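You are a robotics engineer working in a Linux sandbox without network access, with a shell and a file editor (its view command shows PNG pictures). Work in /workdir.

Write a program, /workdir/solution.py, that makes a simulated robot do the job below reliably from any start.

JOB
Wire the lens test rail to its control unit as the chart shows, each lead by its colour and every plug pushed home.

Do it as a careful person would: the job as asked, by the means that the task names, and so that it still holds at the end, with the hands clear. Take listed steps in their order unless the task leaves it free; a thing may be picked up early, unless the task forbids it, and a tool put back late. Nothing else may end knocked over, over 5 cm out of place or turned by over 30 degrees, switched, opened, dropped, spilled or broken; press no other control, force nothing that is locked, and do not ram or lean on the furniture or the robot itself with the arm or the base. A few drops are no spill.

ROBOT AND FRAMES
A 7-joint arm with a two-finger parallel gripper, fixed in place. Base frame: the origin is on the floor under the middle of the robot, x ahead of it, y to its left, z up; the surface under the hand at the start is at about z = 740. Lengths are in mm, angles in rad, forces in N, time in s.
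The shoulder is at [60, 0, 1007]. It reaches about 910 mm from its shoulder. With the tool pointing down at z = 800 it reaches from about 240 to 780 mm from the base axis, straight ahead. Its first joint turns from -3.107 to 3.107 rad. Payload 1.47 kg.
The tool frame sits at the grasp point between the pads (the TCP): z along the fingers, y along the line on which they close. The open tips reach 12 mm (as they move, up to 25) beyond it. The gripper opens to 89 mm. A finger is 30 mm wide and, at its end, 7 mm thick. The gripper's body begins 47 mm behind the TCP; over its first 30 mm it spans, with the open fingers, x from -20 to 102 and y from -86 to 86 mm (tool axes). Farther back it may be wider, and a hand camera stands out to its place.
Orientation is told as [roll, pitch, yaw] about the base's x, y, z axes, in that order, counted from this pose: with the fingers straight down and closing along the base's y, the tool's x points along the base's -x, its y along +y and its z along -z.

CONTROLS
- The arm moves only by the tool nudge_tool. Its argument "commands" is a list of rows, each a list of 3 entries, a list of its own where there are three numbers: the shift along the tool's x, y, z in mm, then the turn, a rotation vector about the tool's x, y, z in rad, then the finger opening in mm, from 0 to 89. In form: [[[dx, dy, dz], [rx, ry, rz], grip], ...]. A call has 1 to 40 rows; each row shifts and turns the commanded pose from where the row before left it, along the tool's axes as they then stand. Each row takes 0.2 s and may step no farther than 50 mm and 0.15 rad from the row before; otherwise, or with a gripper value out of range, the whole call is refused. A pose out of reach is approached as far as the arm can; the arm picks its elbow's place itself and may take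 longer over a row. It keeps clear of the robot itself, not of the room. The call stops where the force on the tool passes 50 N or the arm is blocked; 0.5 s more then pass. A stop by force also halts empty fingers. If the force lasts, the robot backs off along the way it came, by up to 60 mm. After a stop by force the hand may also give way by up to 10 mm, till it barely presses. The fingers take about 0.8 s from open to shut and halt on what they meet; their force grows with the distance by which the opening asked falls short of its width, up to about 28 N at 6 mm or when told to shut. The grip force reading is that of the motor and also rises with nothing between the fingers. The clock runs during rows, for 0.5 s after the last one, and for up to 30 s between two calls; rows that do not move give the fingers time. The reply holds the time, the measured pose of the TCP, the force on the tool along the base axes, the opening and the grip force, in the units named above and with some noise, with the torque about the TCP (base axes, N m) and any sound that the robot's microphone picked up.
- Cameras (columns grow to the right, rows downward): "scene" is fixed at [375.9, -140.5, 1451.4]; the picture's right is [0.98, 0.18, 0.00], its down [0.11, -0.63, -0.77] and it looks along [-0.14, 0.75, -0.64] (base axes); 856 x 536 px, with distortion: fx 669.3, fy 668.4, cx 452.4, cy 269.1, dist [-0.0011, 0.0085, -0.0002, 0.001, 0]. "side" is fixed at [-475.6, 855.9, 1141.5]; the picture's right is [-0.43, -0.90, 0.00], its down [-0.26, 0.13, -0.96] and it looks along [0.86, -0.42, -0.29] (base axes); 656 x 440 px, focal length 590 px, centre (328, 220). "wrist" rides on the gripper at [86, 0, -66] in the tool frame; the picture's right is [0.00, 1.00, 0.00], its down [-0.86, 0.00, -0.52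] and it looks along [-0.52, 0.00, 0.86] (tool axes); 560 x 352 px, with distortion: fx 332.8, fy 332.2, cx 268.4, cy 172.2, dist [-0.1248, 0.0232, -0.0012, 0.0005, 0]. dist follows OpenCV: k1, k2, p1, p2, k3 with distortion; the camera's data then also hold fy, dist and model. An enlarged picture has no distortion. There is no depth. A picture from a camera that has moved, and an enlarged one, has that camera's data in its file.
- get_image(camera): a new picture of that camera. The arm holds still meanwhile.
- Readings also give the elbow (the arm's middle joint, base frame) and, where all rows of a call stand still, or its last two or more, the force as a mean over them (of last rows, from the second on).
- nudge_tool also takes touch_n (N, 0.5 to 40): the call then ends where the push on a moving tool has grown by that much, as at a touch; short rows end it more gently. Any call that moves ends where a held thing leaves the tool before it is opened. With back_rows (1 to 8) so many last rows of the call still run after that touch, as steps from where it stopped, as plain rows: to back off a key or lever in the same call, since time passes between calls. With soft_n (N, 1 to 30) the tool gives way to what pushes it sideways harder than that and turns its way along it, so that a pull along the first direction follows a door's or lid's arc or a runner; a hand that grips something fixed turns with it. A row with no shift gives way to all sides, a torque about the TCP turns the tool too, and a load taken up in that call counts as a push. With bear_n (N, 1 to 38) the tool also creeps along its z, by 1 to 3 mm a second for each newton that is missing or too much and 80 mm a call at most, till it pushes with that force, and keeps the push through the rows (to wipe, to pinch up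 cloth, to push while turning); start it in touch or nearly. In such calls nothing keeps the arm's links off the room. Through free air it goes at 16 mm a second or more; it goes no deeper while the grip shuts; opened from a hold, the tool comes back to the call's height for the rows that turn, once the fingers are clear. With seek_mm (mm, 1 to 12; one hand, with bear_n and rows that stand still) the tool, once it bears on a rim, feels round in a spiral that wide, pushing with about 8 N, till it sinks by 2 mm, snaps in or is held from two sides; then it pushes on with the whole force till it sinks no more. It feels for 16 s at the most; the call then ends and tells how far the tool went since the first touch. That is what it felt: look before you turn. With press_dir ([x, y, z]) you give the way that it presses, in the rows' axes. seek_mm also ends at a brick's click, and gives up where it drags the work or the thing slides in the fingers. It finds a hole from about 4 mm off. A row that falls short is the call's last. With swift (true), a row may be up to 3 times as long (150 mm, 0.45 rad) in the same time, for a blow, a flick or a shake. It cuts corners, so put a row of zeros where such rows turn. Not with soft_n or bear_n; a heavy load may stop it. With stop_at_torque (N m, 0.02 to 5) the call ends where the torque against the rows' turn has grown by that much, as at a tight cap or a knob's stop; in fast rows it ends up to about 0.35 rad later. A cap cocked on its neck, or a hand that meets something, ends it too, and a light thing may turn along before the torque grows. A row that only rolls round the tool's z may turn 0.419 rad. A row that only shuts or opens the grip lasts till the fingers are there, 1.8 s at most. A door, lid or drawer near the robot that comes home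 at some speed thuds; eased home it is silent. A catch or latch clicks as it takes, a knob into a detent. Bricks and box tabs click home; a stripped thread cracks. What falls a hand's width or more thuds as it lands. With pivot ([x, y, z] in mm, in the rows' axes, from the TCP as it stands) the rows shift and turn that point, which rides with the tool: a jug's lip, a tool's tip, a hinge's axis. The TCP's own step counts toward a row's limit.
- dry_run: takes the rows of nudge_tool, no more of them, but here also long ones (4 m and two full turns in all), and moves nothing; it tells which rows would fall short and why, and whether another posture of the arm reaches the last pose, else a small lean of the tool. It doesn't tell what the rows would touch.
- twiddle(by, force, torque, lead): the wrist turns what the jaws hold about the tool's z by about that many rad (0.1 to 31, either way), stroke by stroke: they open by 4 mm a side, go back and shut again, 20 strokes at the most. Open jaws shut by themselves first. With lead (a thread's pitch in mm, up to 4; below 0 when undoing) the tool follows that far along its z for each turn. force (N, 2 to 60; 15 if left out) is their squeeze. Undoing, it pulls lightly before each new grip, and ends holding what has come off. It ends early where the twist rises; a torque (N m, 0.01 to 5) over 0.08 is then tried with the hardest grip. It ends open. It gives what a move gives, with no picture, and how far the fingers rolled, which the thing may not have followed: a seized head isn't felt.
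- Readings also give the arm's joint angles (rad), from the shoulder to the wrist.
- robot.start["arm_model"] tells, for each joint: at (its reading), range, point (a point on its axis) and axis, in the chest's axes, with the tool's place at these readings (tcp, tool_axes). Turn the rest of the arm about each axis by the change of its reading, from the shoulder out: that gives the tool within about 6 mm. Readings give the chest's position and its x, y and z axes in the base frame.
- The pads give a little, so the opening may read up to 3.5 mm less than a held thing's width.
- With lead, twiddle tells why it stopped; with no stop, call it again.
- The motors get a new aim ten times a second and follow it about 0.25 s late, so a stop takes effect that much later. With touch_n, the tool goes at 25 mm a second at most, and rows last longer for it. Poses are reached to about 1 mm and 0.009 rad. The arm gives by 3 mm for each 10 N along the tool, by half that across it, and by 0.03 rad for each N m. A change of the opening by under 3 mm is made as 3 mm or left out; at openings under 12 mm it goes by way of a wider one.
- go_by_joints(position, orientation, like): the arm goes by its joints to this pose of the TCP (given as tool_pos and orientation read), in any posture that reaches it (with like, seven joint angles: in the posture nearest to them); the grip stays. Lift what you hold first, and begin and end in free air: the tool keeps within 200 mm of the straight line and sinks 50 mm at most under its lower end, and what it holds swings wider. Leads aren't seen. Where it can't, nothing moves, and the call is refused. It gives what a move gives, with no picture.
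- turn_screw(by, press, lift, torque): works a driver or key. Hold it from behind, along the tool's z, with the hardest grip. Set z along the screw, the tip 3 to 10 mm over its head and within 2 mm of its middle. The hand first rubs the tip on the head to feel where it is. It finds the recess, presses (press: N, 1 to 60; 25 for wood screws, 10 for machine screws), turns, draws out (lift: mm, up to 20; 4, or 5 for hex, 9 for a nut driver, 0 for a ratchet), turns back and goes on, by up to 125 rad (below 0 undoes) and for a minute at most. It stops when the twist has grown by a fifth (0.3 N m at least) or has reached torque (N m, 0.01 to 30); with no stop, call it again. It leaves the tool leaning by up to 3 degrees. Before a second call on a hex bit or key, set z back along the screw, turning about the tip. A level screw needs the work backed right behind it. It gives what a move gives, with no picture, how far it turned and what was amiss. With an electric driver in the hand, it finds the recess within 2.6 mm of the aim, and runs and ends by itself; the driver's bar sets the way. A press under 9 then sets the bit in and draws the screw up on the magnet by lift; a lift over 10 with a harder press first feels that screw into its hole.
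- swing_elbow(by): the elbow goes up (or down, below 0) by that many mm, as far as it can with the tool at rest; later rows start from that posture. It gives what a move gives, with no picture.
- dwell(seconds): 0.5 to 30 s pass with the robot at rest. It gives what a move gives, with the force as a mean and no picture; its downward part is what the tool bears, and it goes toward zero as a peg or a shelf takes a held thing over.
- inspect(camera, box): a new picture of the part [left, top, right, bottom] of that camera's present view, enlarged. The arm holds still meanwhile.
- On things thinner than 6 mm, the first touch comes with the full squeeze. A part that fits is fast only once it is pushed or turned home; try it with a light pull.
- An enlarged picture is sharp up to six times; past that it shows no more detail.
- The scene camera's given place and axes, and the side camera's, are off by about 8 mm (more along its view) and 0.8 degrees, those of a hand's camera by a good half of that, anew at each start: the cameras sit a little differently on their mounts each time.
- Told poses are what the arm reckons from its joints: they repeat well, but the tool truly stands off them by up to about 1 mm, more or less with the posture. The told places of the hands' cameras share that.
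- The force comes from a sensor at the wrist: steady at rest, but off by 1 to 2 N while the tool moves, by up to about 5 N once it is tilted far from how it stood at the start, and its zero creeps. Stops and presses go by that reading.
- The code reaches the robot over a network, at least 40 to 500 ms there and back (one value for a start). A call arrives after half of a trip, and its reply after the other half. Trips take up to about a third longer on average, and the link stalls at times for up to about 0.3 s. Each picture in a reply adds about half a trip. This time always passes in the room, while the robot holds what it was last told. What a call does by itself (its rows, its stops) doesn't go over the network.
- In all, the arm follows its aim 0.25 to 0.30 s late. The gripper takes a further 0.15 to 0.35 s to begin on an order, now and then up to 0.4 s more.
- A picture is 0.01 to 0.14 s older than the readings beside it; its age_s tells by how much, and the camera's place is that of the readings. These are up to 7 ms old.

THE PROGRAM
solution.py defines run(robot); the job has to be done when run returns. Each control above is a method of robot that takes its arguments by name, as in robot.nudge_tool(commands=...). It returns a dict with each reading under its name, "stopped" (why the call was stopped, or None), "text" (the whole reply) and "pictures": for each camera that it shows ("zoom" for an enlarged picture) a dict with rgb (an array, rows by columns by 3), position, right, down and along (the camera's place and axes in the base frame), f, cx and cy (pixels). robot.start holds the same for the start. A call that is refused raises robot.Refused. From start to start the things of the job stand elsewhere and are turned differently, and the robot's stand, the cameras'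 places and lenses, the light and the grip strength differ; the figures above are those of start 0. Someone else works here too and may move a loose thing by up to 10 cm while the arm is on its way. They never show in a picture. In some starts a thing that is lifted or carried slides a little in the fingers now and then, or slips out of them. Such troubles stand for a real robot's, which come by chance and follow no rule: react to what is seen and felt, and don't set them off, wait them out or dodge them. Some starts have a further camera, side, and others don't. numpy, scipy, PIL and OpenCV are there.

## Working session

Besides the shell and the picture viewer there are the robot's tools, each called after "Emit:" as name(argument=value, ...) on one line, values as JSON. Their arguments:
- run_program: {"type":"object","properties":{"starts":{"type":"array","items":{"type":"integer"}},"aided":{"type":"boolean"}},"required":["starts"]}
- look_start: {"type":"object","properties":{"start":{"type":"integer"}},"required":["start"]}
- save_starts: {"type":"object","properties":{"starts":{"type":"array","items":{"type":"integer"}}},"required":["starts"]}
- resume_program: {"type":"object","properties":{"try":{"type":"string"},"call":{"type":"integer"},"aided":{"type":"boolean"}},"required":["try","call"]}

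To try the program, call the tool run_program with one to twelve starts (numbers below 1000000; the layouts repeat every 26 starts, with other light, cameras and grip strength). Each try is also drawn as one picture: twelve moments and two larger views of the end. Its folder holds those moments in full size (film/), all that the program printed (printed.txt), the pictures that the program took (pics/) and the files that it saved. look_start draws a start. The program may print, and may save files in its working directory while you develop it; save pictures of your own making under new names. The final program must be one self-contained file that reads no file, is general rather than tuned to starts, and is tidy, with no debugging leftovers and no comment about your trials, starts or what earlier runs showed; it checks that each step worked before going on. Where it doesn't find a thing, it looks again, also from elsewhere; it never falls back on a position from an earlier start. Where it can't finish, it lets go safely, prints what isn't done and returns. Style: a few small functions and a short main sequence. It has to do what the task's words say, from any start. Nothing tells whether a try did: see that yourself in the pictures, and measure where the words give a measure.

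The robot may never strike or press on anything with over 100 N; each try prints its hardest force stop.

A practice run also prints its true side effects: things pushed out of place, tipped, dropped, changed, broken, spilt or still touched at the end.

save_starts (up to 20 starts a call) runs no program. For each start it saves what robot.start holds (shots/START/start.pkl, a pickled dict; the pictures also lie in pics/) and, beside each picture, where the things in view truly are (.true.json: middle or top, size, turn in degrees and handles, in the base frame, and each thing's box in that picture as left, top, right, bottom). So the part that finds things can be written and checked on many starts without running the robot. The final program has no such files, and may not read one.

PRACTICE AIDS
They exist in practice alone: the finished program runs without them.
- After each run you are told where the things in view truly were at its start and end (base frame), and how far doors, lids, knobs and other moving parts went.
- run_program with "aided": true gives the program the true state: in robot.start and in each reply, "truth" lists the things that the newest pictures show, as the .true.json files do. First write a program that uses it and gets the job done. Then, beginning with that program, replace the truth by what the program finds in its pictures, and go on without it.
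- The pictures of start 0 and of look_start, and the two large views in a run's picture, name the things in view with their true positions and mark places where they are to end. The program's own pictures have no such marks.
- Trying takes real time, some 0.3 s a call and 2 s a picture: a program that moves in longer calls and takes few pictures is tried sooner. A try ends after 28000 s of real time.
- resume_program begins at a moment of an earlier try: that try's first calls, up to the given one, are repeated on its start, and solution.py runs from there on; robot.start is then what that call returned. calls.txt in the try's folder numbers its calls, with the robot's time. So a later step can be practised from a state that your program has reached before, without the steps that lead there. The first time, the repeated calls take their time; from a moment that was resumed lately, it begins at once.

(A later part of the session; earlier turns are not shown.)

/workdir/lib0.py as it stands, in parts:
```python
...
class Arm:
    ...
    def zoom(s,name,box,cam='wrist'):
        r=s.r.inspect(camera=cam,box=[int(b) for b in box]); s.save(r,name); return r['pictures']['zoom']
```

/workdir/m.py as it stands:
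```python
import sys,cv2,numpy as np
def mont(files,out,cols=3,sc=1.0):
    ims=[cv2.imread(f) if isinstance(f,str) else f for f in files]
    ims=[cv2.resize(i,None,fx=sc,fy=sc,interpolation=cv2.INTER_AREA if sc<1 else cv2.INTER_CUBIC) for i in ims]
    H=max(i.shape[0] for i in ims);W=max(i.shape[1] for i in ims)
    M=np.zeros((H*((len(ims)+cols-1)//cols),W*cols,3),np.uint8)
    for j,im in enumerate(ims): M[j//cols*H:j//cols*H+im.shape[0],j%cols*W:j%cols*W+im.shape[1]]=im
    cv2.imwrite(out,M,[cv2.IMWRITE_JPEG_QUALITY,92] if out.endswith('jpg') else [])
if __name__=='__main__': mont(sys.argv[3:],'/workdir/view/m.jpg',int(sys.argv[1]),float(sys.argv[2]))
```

Emit:
run_program(starts=[133,136,142,145,146,147,148,149,151,152,153,154])

```text
start 133: the program ran to its end; ended at 563 s after 298 calls; force stops 0; side effects: none; picture: runs/038_start133/film.png
truly, at the start (base frame, mm): yellow lead middle [392.0, 318.0, 742.0]; yellow plug middle [293.0, 440.0, 746.0], turned 30.0 degrees; yellow plug middle [334.0, 464.0, 746.0], turned 30.0 degrees; red lead middle [109.0, 641.0, 742.0]; red plug middle [226.0, 535.0, 746.0], turned -123.0 degrees; red plug middle [252.0, 576.0, 746.0], turned -123.0 degrees; white lead middle [289.0, 328.0, 742.0]; white plug middle [168.0, 429.0, 745.0], turned 41.0 degrees; white plug middle [204.0, 461.0, 745.0], turned 41.0 degrees; blue lead middle [-33.0, 651.0, 742.0]; blue plug middle [95.0, 555.0, 746.0], turned -119.0 degrees; blue plug middle [117.0, 597.0, 746.0], turned -117.0 degrees
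truly, at the end (base frame, mm): yellow lead middle [201.0, 507.0, 761.0]; yellow plug middle [181.0, 709.0, 788.0], turned -45.0 degrees; yellow plug middle [364.0, 526.0, 788.0], turned -45.0 degrees; red lead middle [189.0, 554.0, 765.0]; red plug middle [404.0, 487.0, 788.0], turned -45.0 degrees; red plug middle [129.0, 761.0, 788.0], turned -45.0 degrees; white lead middle [272.0, 418.0, 758.0]; white plug middle [286.0, 604.0, 789.0], turned -45.0 degrees; white plug middle [443.0, 447.0, 788.0], turned -45.0 degrees; blue lead middle [261.0, 456.0, 763.0]; blue plug middle [485.0, 409.0, 788.0], turned -45.0 degrees; blue plug middle [235.0, 658.0, 788.0], turned -45.0 degrees
Trying again: the fingers came down on something
All four leads are wired and every plug is home.

start 136: the program ran to its end; ended at 586 s after 296 calls; force stops 0; side effects: none; picture: runs/038_start136/film.png
truly, at the start (base frame, mm): yellow lead middle [502.0, 19.0, 742.0]; yellow plug middle [500.0, 175.0, 746.0], turned -5.0 degrees; yellow plug middle [548.0, 171.0, 746.0], turned -9.0 degrees; red lead middle [514.0, 428.0, 743.0]; red plug middle [493.0, 278.0, 746.0], turned 178.0 degrees; red plug middle [540.0, 266.0, 746.0], turned 179.0 degrees; white lead middle [420.0, 63.0, 742.0]; white plug middle [383.0, 217.0, 745.0], turned 11.0 degrees; white plug middle [431.0, 220.0, 745.0], turned 7.0 degrees; blue lead middle [479.0, 482.0, 743.0]; blue plug middle [382.0, 355.0, 746.0], turned 151.0 degrees; blue plug middle [424.0, 332.0, 746.0], turned 154.0 degrees
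truly, at the end (base frame, mm): yellow lead middle [458.0, 248.0, 758.0]; yellow plug middle [580.0, 423.0, 788.0], turned -90.0 degrees; yellow plug middle [580.0, 164.0, 787.0], turned -90.0 degrees; red lead middle [516.0, 317.0, 768.0]; red plug middle [580.0, 109.0, 788.0], turned -92.0 degrees; red plug middle [580.0, 497.0, 788.0], turned -90.0 degrees; white lead middle [440.0, 186.0, 758.0]; white plug middle [580.0, 275.0, 788.0], turned -90.0 degrees; white plug middle [579.0, 52.0, 788.0], turned -90.0 degrees; blue lead middle [476.0, 198.0, 767.0]; blue plug middle [582.0, -4.0, 788.0], turned -90.0 degrees; blue plug middle [582.0, 349.0, 788.0], turned -89.0 degrees
All four leads are wired and every plug is home.

start 142: the program ran to its end; ended at 671 s after 370 calls; force stops 0; side effects: none; picture: runs/038_start142/film.png
truly, at the start (base frame, mm): yellow lead middle [568.0, 128.0, 743.0]; yellow plug middle [532.0, 281.0, 746.0], turned 5.0 degrees; yellow plug middle [581.0, 285.0, 746.0], turned 4.0 degrees; red lead middle [472.0, 539.0, 742.0]; red plug middle [482.0, 381.0, 746.0], turned -168.0 degrees; red plug middle [529.0, 391.0, 746.0], turned -168.0 degrees; white lead middle [397.0, 94.0, 742.0]; white plug middle [395.0, 252.0, 745.0], turned -8.0 degrees; white plug middle [442.0, 245.0, 745.0], turned -8.0 degrees; blue lead middle [347.0, 517.0, 740.0]; blue plug middle [386.0, 362.0, 746.0], turned -156.0 degrees; blue plug middle [430.0, 381.0, 746.0], turned -156.0 degrees
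truly, at the end (base frame, mm): yellow lead middle [463.0, 292.0, 764.0]; yellow plug middle [580.0, 473.0, 789.0], turned -90.0 degrees; yellow plug middle [580.0, 214.0, 788.0], turned -90.0 degrees; red lead middle [468.0, 351.0, 762.0]; red plug middle [580.0, 158.0, 788.0], turned -90.0 degrees; red plug middle [580.0, 547.0, 788.0], turned -89.0 degrees; white lead middle [441.0, 213.0, 758.0]; white plug middle [580.0, 325.0, 788.0], turned -90.0 degrees; white plug middle [580.0, 102.0, 788.0], turned -90.0 degrees; blue lead middle [458.0, 226.0, 764.0]; blue plug middle [582.0, 46.0, 788.0], turned -90.0 degrees; blue plug middle [582.0, 399.0, 788.0], turned -90.0 degrees
All four leads are wired and every plug is home.

start 145: the program ran to its end; ended at 490 s after 290 calls; force stops 0; side effects: none; picture: runs/038_start145/film.png
truly, at the start (base frame, mm): yellow lead middle [405.0, 48.0, 744.0]; yellow plug middle [475.0, 182.0, 746.0], turned -35.0 degrees; yellow plug middle [515.0, 154.0, 746.0], turned -35.0 degrees; red lead middle [506.0, 421.0, 742.0]; red plug middle [509.0, 263.0, 746.0], turned -170.0 degrees; red plug middle [557.0, 271.0, 746.0], turned -170.0 degrees; white lead middle [496.0, -37.0, 742.0]; white plug middle [392.0, 81.0, 745.0], turned 32.0 degrees; white plug middle [433.0, 107.0, 745.0], turned 32.0 degrees; blue lead middle [432.0, 526.0, 742.0]; blue plug middle [393.0, 371.0, 746.0], turned 174.0 degrees; blue plug middle [441.0, 367.0, 746.0], turned 174.0 degrees
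truly, at the end (base frame, mm): yellow lead middle [503.0, 215.0, 772.0]; yellow plug middle [580.0, 422.0, 788.0], turned -88.0 degrees; yellow plug middle [580.0, 164.0, 788.0], turned -90.0 degrees; red lead middle [521.0, 313.0, 768.0]; red plug middle [580.0, 108.0, 788.0], turned -90.0 degrees; red plug middle [580.0, 497.0, 788.0], turned -90.0 degrees; white lead middle [439.0, 148.0, 757.0]; white plug middle [580.0, 275.0, 788.0], turned -90.0 degrees; white plug middle [579.0, 52.0, 788.0], turned -90.0 degrees; blue lead middle [459.0, 178.0, 759.0]; blue plug middle [582.0, -4.0, 788.0], turned -90.0 degrees; blue plug middle [582.0, 349.0, 788.0], turned -90.0 degrees
All four leads are wired and every plug is home.

start 146: the program ran to its end; ended at 499 s after 279 calls; force stops 0; side effects: none; picture: runs/038_start146/film.png
truly, at the start (base frame, mm): yellow lead middle [401.0, 268.0, 742.0]; yellow plug middle [307.0, 394.0, 746.0], turned 28.0 degrees; yellow plug middle [350.0, 417.0, 746.0], turned 28.0 degrees; red lead middle [153.0, 597.0, 744.0]; red plug middle [220.0, 459.0, 747.0], turned -142.0 degrees; red plug middle [268.0, 482.0, 746.0], turned -144.0 degrees; white lead middle [380.0, 170.0, 742.0]; white plug middle [256.0, 267.0, 745.0], turned 43.0 degrees; white plug middle [291.0, 300.0, 745.0], turned 43.0 degrees; blue lead middle [149.0, 515.0, 742.0]; blue plug middle [191.0, 360.0, 746.0], turned -157.0 degrees; blue plug middle [235.0, 381.0, 746.0], turned -156.0 degrees
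truly, at the end (base frame, mm): yellow lead middle [210.0, 432.0, 759.0]; yellow plug middle [182.0, 638.0, 788.0], turned -45.0 degrees; yellow plug middle [365.0, 455.0, 787.0], turned -45.0 degrees; red lead middle [201.0, 508.0, 771.0]; red plug middle [404.0, 416.0, 788.0], turned -45.0 degrees; red plug middle [129.0, 691.0, 788.0], turned -45.0 degrees; white lead middle [271.0, 346.0, 761.0]; white plug middle [286.0, 533.0, 788.0], turned -45.0 degrees; white plug middle [444.0, 375.0, 788.0], turned -44.0 degrees; blue lead middle [263.0, 383.0, 763.0]; blue plug middle [485.0, 338.0, 788.0], turned -46.0 degrees; blue plug middle [235.0, 588.0, 788.0], turned -45.0 degrees
All four leads are wired and every plug is home.

start 147: the program ran to its end; ended at 527 s after 317 calls; force stops 0; side effects: none; picture: runs/038_start147/film.png
truly, at the start (base frame, mm): yellow lead middle [520.0, 337.0, 742.0]; yellow plug middle [366.0, 371.0, 746.0], turned 69.0 degrees; yellow plug middle [383.0, 416.0, 746.0], turned 69.0 degrees; red lead middle [167.0, 645.0, 742.0]; red plug middle [251.0, 513.0, 746.0], turned -137.0 degrees; red plug middle [288.0, 546.0, 746.0], turned -152.0 degrees; white lead middle [270.0, 250.0, 729.0]; white plug middle [214.0, 395.0, 745.0], turned 12.0 degrees; white plug middle [261.0, 405.0, 745.0], turned 11.0 degrees; blue lead middle [235.0, 623.0, 743.0]; blue plug middle [310.0, 495.0, 746.0], turned -127.0 degrees; blue plug middle [362.0, 510.0, 746.0], turned -142.0 degrees
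truly, at the end (base frame, mm): yellow lead middle [215.0, 481.0, 757.0]; yellow plug middle [216.0, 673.0, 788.0], turned -44.0 degrees; yellow plug middle [400.0, 491.0, 788.0], turned -45.0 degrees; red lead middle [241.0, 556.0, 762.0]; red plug middle [439.0, 451.0, 788.0], turned -46.0 degrees; red plug middle [164.0, 726.0, 788.0], turned -45.0 degrees; white lead middle [301.0, 388.0, 761.0]; white plug middle [321.0, 569.0, 788.0], turned -45.0 degrees; white plug middle [479.0, 411.0, 788.0], turned -45.0 degrees; blue lead middle [315.0, 418.0, 769.0]; blue plug middle [520.0, 374.0, 788.0], turned -45.0 degrees; blue plug middle [271.0, 623.0, 788.0], turned -45.0 degrees
All four leads are wired and every plug is home.

start 148: the program ran to its end; ended at 1002 s after 494 calls; force stops 0; side effects: none; picture: runs/038_start148/film.png
truly, at the start (base frame, mm): yellow lead middle [466.0, 43.0, 742.0]; yellow plug middle [468.0, 201.0, 746.0], turned -10.0 degrees; yellow plug middle [516.0, 192.0, 746.0], turned -10.0 degrees; red lead middle [474.0, 514.0, 743.0]; red plug middle [477.0, 356.0, 746.0], turned -170.0 degrees; red plug middle [525.0, 365.0, 746.0], turned -170.0 degrees; white lead middle [341.0, 70.0, 742.0]; white plug middle [339.0, 227.0, 745.0], turned -8.0 degrees; white plug middle [387.0, 221.0, 745.0], turned -8.0 degrees; blue lead middle [388.0, 500.0, 743.0]; blue plug middle [311.0, 359.0, 746.0], turned 159.0 degrees; blue plug middle [356.0, 344.0, 746.0], turned 160.0 degrees
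truly, at the end (base frame, mm): yellow lead middle [420.0, 295.0, 765.0]; yellow plug middle [530.0, 473.0, 788.0], turned -89.0 degrees; yellow plug middle [530.0, 214.0, 788.0], turned -90.0 degrees; red lead middle [442.0, 352.0, 768.0]; red plug middle [530.0, 158.0, 788.0], turned -90.0 degrees; red plug middle [530.0, 546.0, 788.0], turned -88.0 degrees; white lead middle [403.0, 166.0, 757.0]; white plug middle [530.0, 325.0, 788.0], turned -90.0 degrees; white plug middle [529.0, 102.0, 788.0], turned -90.0 degrees; blue lead middle [428.0, 228.0, 766.0]; blue plug middle [532.0, 46.0, 788.0], turned -90.0 degrees; blue plug middle [532.0, 399.0, 788.0], turned -89.0 degrees
Trying again: the white plug is not in CAMERA
All four leads are wired and every plug is home.

start 149: the program ran to its end; ended at 660 s after 313 calls; force stops 0; side effects: none; picture: runs/038_start149/film.png
truly, at the start (base frame, mm): yellow lead middle [472.0, 341.0, 742.0]; yellow plug middle [360.0, 429.0, 746.0], turned 65.0 degrees; yellow plug middle [380.0, 473.0, 746.0], turned 65.0 degrees; red lead middle [179.0, 685.0, 742.0]; red plug middle [241.0, 540.0, 746.0], turned -148.0 degrees; red plug middle [282.0, 565.0, 746.0], turned -148.0 degrees; white lead middle [518.0, 147.0, 742.0]; white plug middle [396.0, 247.0, 745.0], turned 42.0 degrees; white plug middle [432.0, 279.0, 745.0], turned 42.0 degrees; blue lead middle [139.0, 569.0, 742.0]; blue plug middle [203.0, 422.0, 746.0], turned -148.0 degrees; blue plug middle [244.0, 448.0, 746.0], turned -148.0 degrees
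truly, at the end (base frame, mm): yellow lead middle [285.0, 467.0, 771.0]; yellow plug middle [252.0, 638.0, 788.0], turned -45.0 degrees; yellow plug middle [435.0, 455.0, 788.0], turned -45.0 degrees; red lead middle [258.0, 492.0, 775.0]; red plug middle [474.0, 416.0, 788.0], turned 134.0 degrees; red plug middle [200.0, 691.0, 788.0], turned -45.0 degrees; white lead middle [340.0, 348.0, 758.0]; white plug middle [356.0, 534.0, 788.0], turned -45.0 degrees; white plug middle [514.0, 376.0, 788.0], turned -45.0 degrees; blue lead middle [342.0, 375.0, 762.0]; blue plug middle [556.0, 338.0, 788.0], turned -45.0 degrees; blue plug middle [306.0, 588.0, 788.0], turned -45.0 degrees
All four leads are wired and every plug is home.

start 151: the program ran to its end; ended at 619 s after 348 calls; force stops 0; side effects: none; picture: runs/038_start151/film.png
truly, at the start (base frame, mm): yellow lead middle [485.0, -22.0, 742.0]; yellow plug middle [455.0, 133.0, 746.0], turned 2.0 degrees; yellow plug middle [503.0, 135.0, 746.0], turned 2.0 degrees; red lead middle [438.0, 510.0, 742.0]; red plug middle [466.0, 355.0, 746.0], turned -161.0 degrees; red plug middle [511.0, 370.0, 746.0], turned -161.0 degrees; white lead middle [360.0, -45.0, 742.0]; white plug middle [319.0, 107.0, 745.0], turned 6.0 degrees; white plug middle [367.0, 112.0, 745.0], turned 6.0 degrees; blue lead middle [352.0, 375.0, 742.0]; blue plug middle [314.0, 220.0, 746.0], turned 175.0 degrees; blue plug middle [361.0, 215.0, 746.0], turned 175.0 degrees
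truly, at the end (base frame, mm): yellow lead middle [398.0, 263.0, 759.0]; yellow plug middle [530.0, 423.0, 788.0], turned -90.0 degrees; yellow plug middle [530.0, 164.0, 788.0], turned -90.0 degrees; red lead middle [420.0, 297.0, 765.0]; red plug middle [530.0, 108.0, 789.0], turned -91.0 degrees; red plug middle [530.0, 497.0, 788.0], turned -90.0 degrees; white lead middle [386.0, 154.0, 760.0]; white plug middle [530.0, 275.0, 788.0], turned -90.0 degrees; white plug middle [529.0, 52.0, 788.0], turned -90.0 degrees; blue lead middle [410.0, 192.0, 761.0]; blue plug middle [532.0, -4.0, 788.0], turned -91.0 degrees; blue plug middle [532.0, 349.0, 788.0], turned -90.0 degrees
All four leads are wired and every plug is home.

start 152: the program ran to its end; ended at 534 s after 314 calls; force stops 0; side effects: none; picture: runs/038_start152/film.png
truly, at the start (base frame, mm): yellow lead middle [325.0, 288.0, 746.0]; yellow plug middle [207.0, 379.0, 747.0], turned -123.0 degrees; yellow plug middle [236.0, 420.0, 746.0], turned -144.0 degrees; red lead middle [51.0, 654.0, 742.0]; red plug middle [122.0, 513.0, 746.0], turned -144.0 degrees; red plug middle [161.0, 541.0, 746.0], turned -144.0 degrees; white lead middle [341.0, 282.0, 744.0]; white plug middle [186.0, 290.0, 745.0], turned 80.0 degrees; white plug middle [191.0, 337.0, 745.0], turned 78.0 degrees; blue lead middle [-26.0, 427.0, 734.0]; blue plug middle [117.0, 357.0, 746.0], turned -105.0 degrees; blue plug middle [129.0, 403.0, 746.0], turned -105.0 degrees
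truly, at the end (base frame, mm): yellow lead middle [216.0, 402.0, 770.0]; yellow plug middle [146.0, 603.0, 788.0], turned 136.0 degrees; yellow plug middle [329.0, 420.0, 788.0], turned -46.0 degrees; red lead middle [152.0, 464.0, 771.0]; red plug middle [369.0, 380.0, 788.0], turned 135.0 degrees; red plug middle [94.0, 655.0, 788.0], turned -45.0 degrees; white lead middle [264.0, 326.0, 768.0]; white plug middle [251.0, 498.0, 788.0], turned -45.0 degrees; white plug middle [408.0, 341.0, 788.0], turned -47.0 degrees; blue lead middle [240.0, 341.0, 761.0]; blue plug middle [450.0, 303.0, 788.0], turned -45.0 degrees; blue plug middle [200.0, 552.0, 788.0], turned -44.0 degrees
All four leads are wired and every plug is home.

start 153: the program ran to its end; ended at 664 s after 343 calls; force stops 0; side effects: none; picture: runs/038_start153/film.png
truly, at the start (base frame, mm): yellow lead middle [386.0, 250.0, 743.0]; yellow plug middle [304.0, 384.0, 746.0], turned 23.0 degrees; yellow plug middle [349.0, 404.0, 746.0], turned 21.0 degrees; red lead middle [97.0, 636.0, 742.0]; red plug middle [173.0, 498.0, 747.0], turned -143.0 degrees; red plug middle [211.0, 527.0, 746.0], turned -143.0 degrees; white lead middle [334.0, 207.0, 742.0]; white plug middle [224.0, 321.0, 745.0], turned 36.0 degrees; white plug middle [264.0, 347.0, 745.0], turned 32.0 degrees; blue lead middle [127.0, 503.0, 742.0]; blue plug middle [226.0, 437.0, 746.0], turned -164.0 degrees; blue plug middle [272.0, 450.0, 746.0], turned -164.0 degrees
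truly, at the end (base frame, mm): yellow lead middle [184.0, 440.0, 764.0]; yellow plug middle [181.0, 638.0, 788.0], turned -44.0 degrees; yellow plug middle [364.0, 455.0, 788.0], turned -45.0 degrees; red lead middle [195.0, 468.0, 763.0]; red plug middle [404.0, 416.0, 788.0], turned -45.0 degrees; red plug middle [129.0, 691.0, 788.0], turned -45.0 degrees; white lead middle [269.0, 352.0, 758.0]; white plug middle [286.0, 533.0, 788.0], turned -44.0 degrees; white plug middle [443.0, 376.0, 788.0], turned -46.0 degrees; blue lead middle [292.0, 395.0, 772.0]; blue plug middle [235.0, 588.0, 788.0], turned -45.0 degrees; blue plug middle [485.0, 338.0, 788.0], turned -46.0 degrees
Trying again: the yellow plug is not in PORT 1
All four leads are wired and every plug is home.

start 154: the program ran to its end; ended at 675 s after 361 calls; force stops 0; side effects: none; picture: runs/038_start154/film.png
truly, at the start (base frame, mm): yellow lead middle [416.0, 278.0, 742.0]; yellow plug middle [276.0, 358.0, 746.0], turned 43.0 degrees; yellow plug middle [312.0, 390.0, 746.0], turned 43.0 degrees; red lead middle [112.0, 566.0, 742.0]; red plug middle [249.0, 487.0, 746.0], turned -111.0 degrees; red plug middle [266.0, 532.0, 746.0], turned -111.0 degrees; white lead middle [413.0, 91.0, 742.0]; white plug middle [342.0, 231.0, 745.0], turned 18.0 degrees; white plug middle [388.0, 246.0, 745.0], turned 18.0 degrees; blue lead middle [13.0, 513.0, 742.0]; blue plug middle [131.0, 404.0, 746.0], turned -124.0 degrees; blue plug middle [158.0, 444.0, 746.0], turned -124.0 degrees
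truly, at the end (base frame, mm): yellow lead middle [219.0, 405.0, 759.0]; yellow plug middle [217.0, 603.0, 788.0], turned -44.0 degrees; yellow plug middle [399.0, 420.0, 787.0], turned -46.0 degrees; red lead middle [226.0, 439.0, 762.0]; red plug middle [439.0, 380.0, 788.0], turned -45.0 degrees; red plug middle [164.0, 655.0, 788.0], turned -44.0 degrees; white lead middle [370.0, 324.0, 762.0]; white plug middle [479.0, 341.0, 788.0], turned -45.0 degrees; white plug middle [321.0, 498.0, 788.0], turned -44.0 degrees; blue lead middle [303.0, 342.0, 762.0]; blue plug middle [520.0, 303.0, 788.0], turned -45.0 degrees; blue plug middle [271.0, 552.0, 788.0], turned -45.0 degrees
Trying again: the white plug is not in PORT 3
All four leads are wired and every plug is home.
```

```bash
cd /workdir; ls runs/038_start148; head -c 900 runs/038_start148/calls.txt; for s in 133 136 142 145 146 147 148 149 151 152 153 154; do echo -n "$s: "; grep -o -i "thud\|snap\|left the tool\|leaves\|slip[a-z]*\|slid[a-z]*" runs/038_start$s/calls.txt | sort | uniq -c | tr '\n' ' '; echo; done
```

```text
calls.txt
film
film.png
pics
printed.txt
solution.py
1 5.1 s go_by_joints
2 6.3 s nudge_tool
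3 6.7 s inspect
4 10.2 s go_by_joints
5 11.3 s nudge_tool
6 11.8 s inspect
7 15.5 s go_by_joints
8 16.6 s nudge_tool
9 17.0 s inspect
10 20.0 s go_by_joints
11 21.1 s nudge_tool
12 21.6 s inspect
13 24.1 s go_by_joints
14 25.2 s nudge_tool
15 25.6 s inspect
16 28.4 s go_by_joints
17 29.6 s nudge_tool
18 30.0 s inspect
19 32.9 s go_by_joints
20 34.0 s nudge_tool
21 34.4 s inspect
22 39.0 s go_by_joints
23 40.2 s nudge_tool
24 40.6 s inspect
25 41.2 s inspect
26 46.0 s go_by_joints
27 47.1 s nudge_tool
28 47.5 s inspect
29 50.4 s nudge_tool
30 52.0 s nudge_tool
31 53.9 s nudge_tool
32 56.9 s nudge_tool
33 58.6 s nudge_tool
34 60.9 s nudge_tool
35 62.2 s nudge_tool
36 64.0 s nudge_tool
37 67.9 s nudge_tool
38 71.5 s nudge_tool
39 74.3 s nudge_tool
40 76.3 s nudge_tool
41 77.9 s nudge_tool
42 80.0 s nudge_tool
43 82.4 s go_by_joints
44 83.5 s nudge_too133: 
136: 
142: 
145: 
146: 
147: 
148: 
149: 
151: 
152: 
153: 
154: 
```

View /workdir/runs/038_start148/film.png

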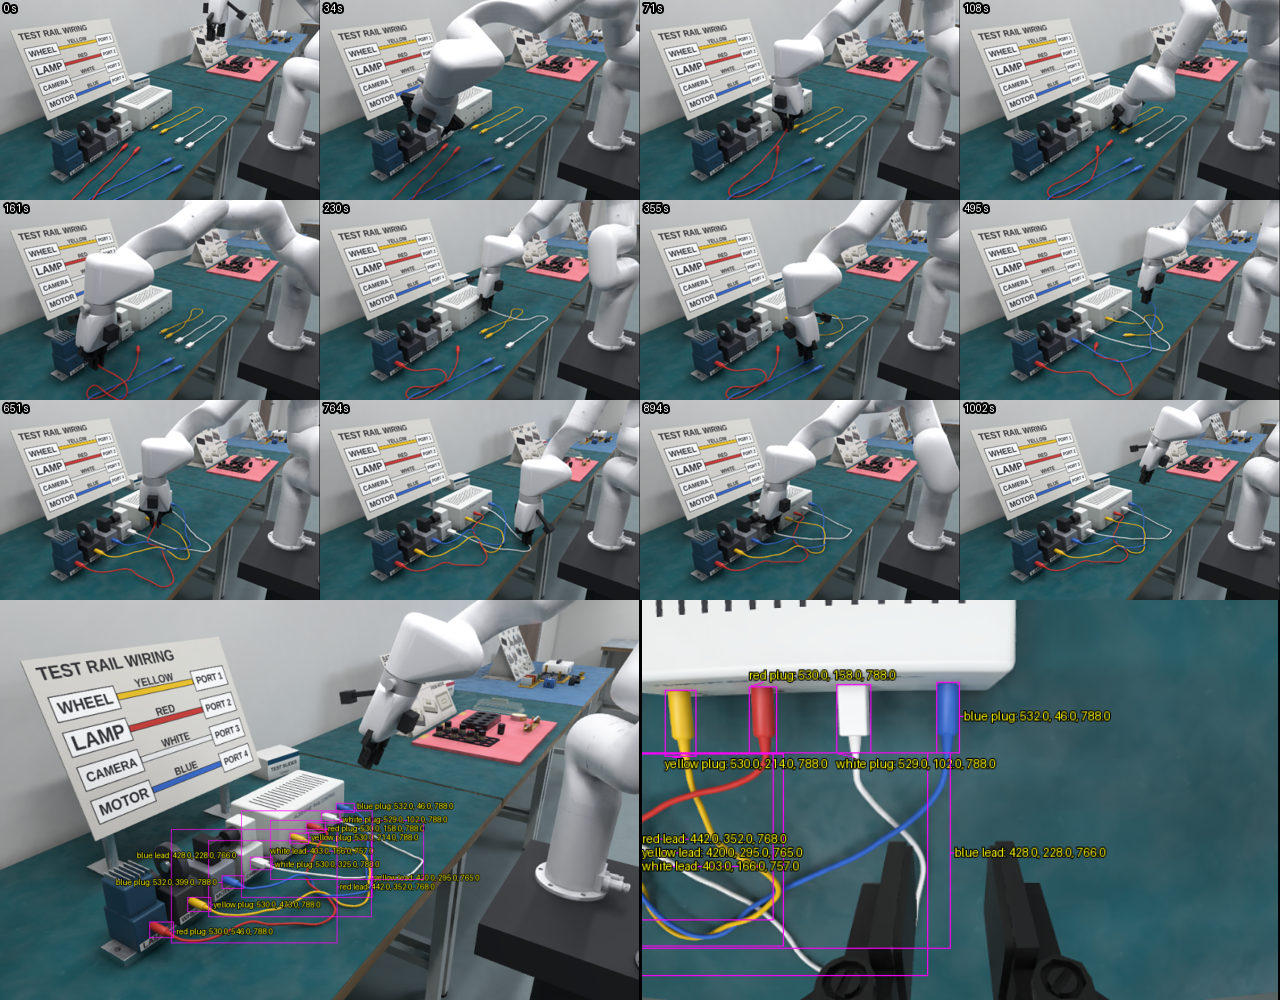

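```bash
cd /workdir && ls runs/038_start148/pics | head -8; ls runs/038_start148/pics | wc -l; for s in 148 153 154; do echo == $s; awk '{printf "%s%s", ($4=="inspect"? " ["$1"]":""), ($4=="go_by_joints"?" g":"")}' runs/038_start$s/calls.txt | cut -c1-1400; echo; done
```

```text
000_scene.json
000_scene.png
000_side.json
000_side.png
000_wrist.json
000_wrist.png
004_zoom.json
004_zoom.png
202
== 148
 g [3] g [6] g [9] g [12] g [15] g [18] g [21] g [24] [25] g [28] g [45] [46] g [49] g [66] [67] g [70] [79] g [91] g [94] [95] g [98] [107] g [119] g [122] [123] g [126] [135] g [147] g [150] [151] g [154] g [169] [170] g [173] [182] g [194] g [197] [198] g [201] [210] g [222] g [225] [226] g [229] [238] g [251] g [254] [255] g [258] g [273] [274] g [277] [286] g [299] g [302] [303] g [306] [315] g [327] g [330] g [333] g [345] g [348] g [351] g [354] g [357] g [360] [361] g [364] [365] g [368] [369] g [372] g [388] [389] g [392] g [408] [409] g [412] [421] g [434] g [437] g [440] g [443] g [446] g [458] g [461] g [464] g [467] g [470] g [473] g [476] g [479] g [482] g [485] g [488] g [491] g [494]

== 153
 g [3] g [6] g [9] g [12] g [15] g [18] [20] g [23] [24] g [27] [36] g [48] g [51] [52] g [55] [64] g [77] g [80] [81] g [84] [93] g [106] g [109] [110] g [113] [122] [136] g [156] g [159] g [162] [163] g [166] [175] g [188] g [191] [192] g [195] [204] g [217] g [220] [221] g [224] [233] g [245] g [248] [249] g [252] g [268] [278] g [290] g [293] [294] g [297] [306] g [318] g [321] g [324] g [327] g [330] g [333] g [336] g [339] g [342]

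== 154
 g [3] g [6] g [9] g [12] g [15] g [18] g [21] g [24] [25] g [28] g [45] [46] g [49] [58] g [72] g [75] [76] g [79] [89] g [97] g [100] g [103] [104] g [107] [116] g [129] g [132] [133] g [136] [145] g [157] g [160] [161] g [164] g [181] [182] g [185] [194] g [206] g [209] [210] g [213] [222] g [234] g [237] [238] g [241] [250] g [262] g [265] [266] g [269] [278] g [290] g [293] [294] g [297] g [313] [322] g [337] g [340] g [343] g [346] g [349] g [352] g [355] g [358] g [361]
```

```bash
cd /workdir && python3 - <<'EOF'
import glob,cv2,re
from m import mont
ims=[]
for s,calls in ((148,(315,327,330,333,345,348,351,354,357,360,361,412)),(153,(113,122,136,156,162,163)),(154,(79,89,97,103,104,107))):
    files=sorted(glob.glob(f'runs/038_start{s}/pics/*zoom.png'))
    insp=[int(l.split()[0]) for l in open(f'runs/038_start{s}/calls.txt') if 'inspect' in l]
    assert len(files)==len(insp),(len(files),len(insp))
    for c in calls:
        im=cv2.imread(files[insp.index(c)]); h,w=im.shape[:2]; k=min(400/w,300/h)
        im=cv2.resize(im,None,fx=k,fy=k); im=cv2.copyMakeBorder(im,0,300-im.shape[0],0,400-im.shape[1],0)
        cv2.putText(im,f'{s}:{c}',(5,22),0,0.7,(255,0,255),2); ims.append(im)
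mont(ims,'view/m.jpg',6,0.7)
EOF
```

```text
(no output)
```

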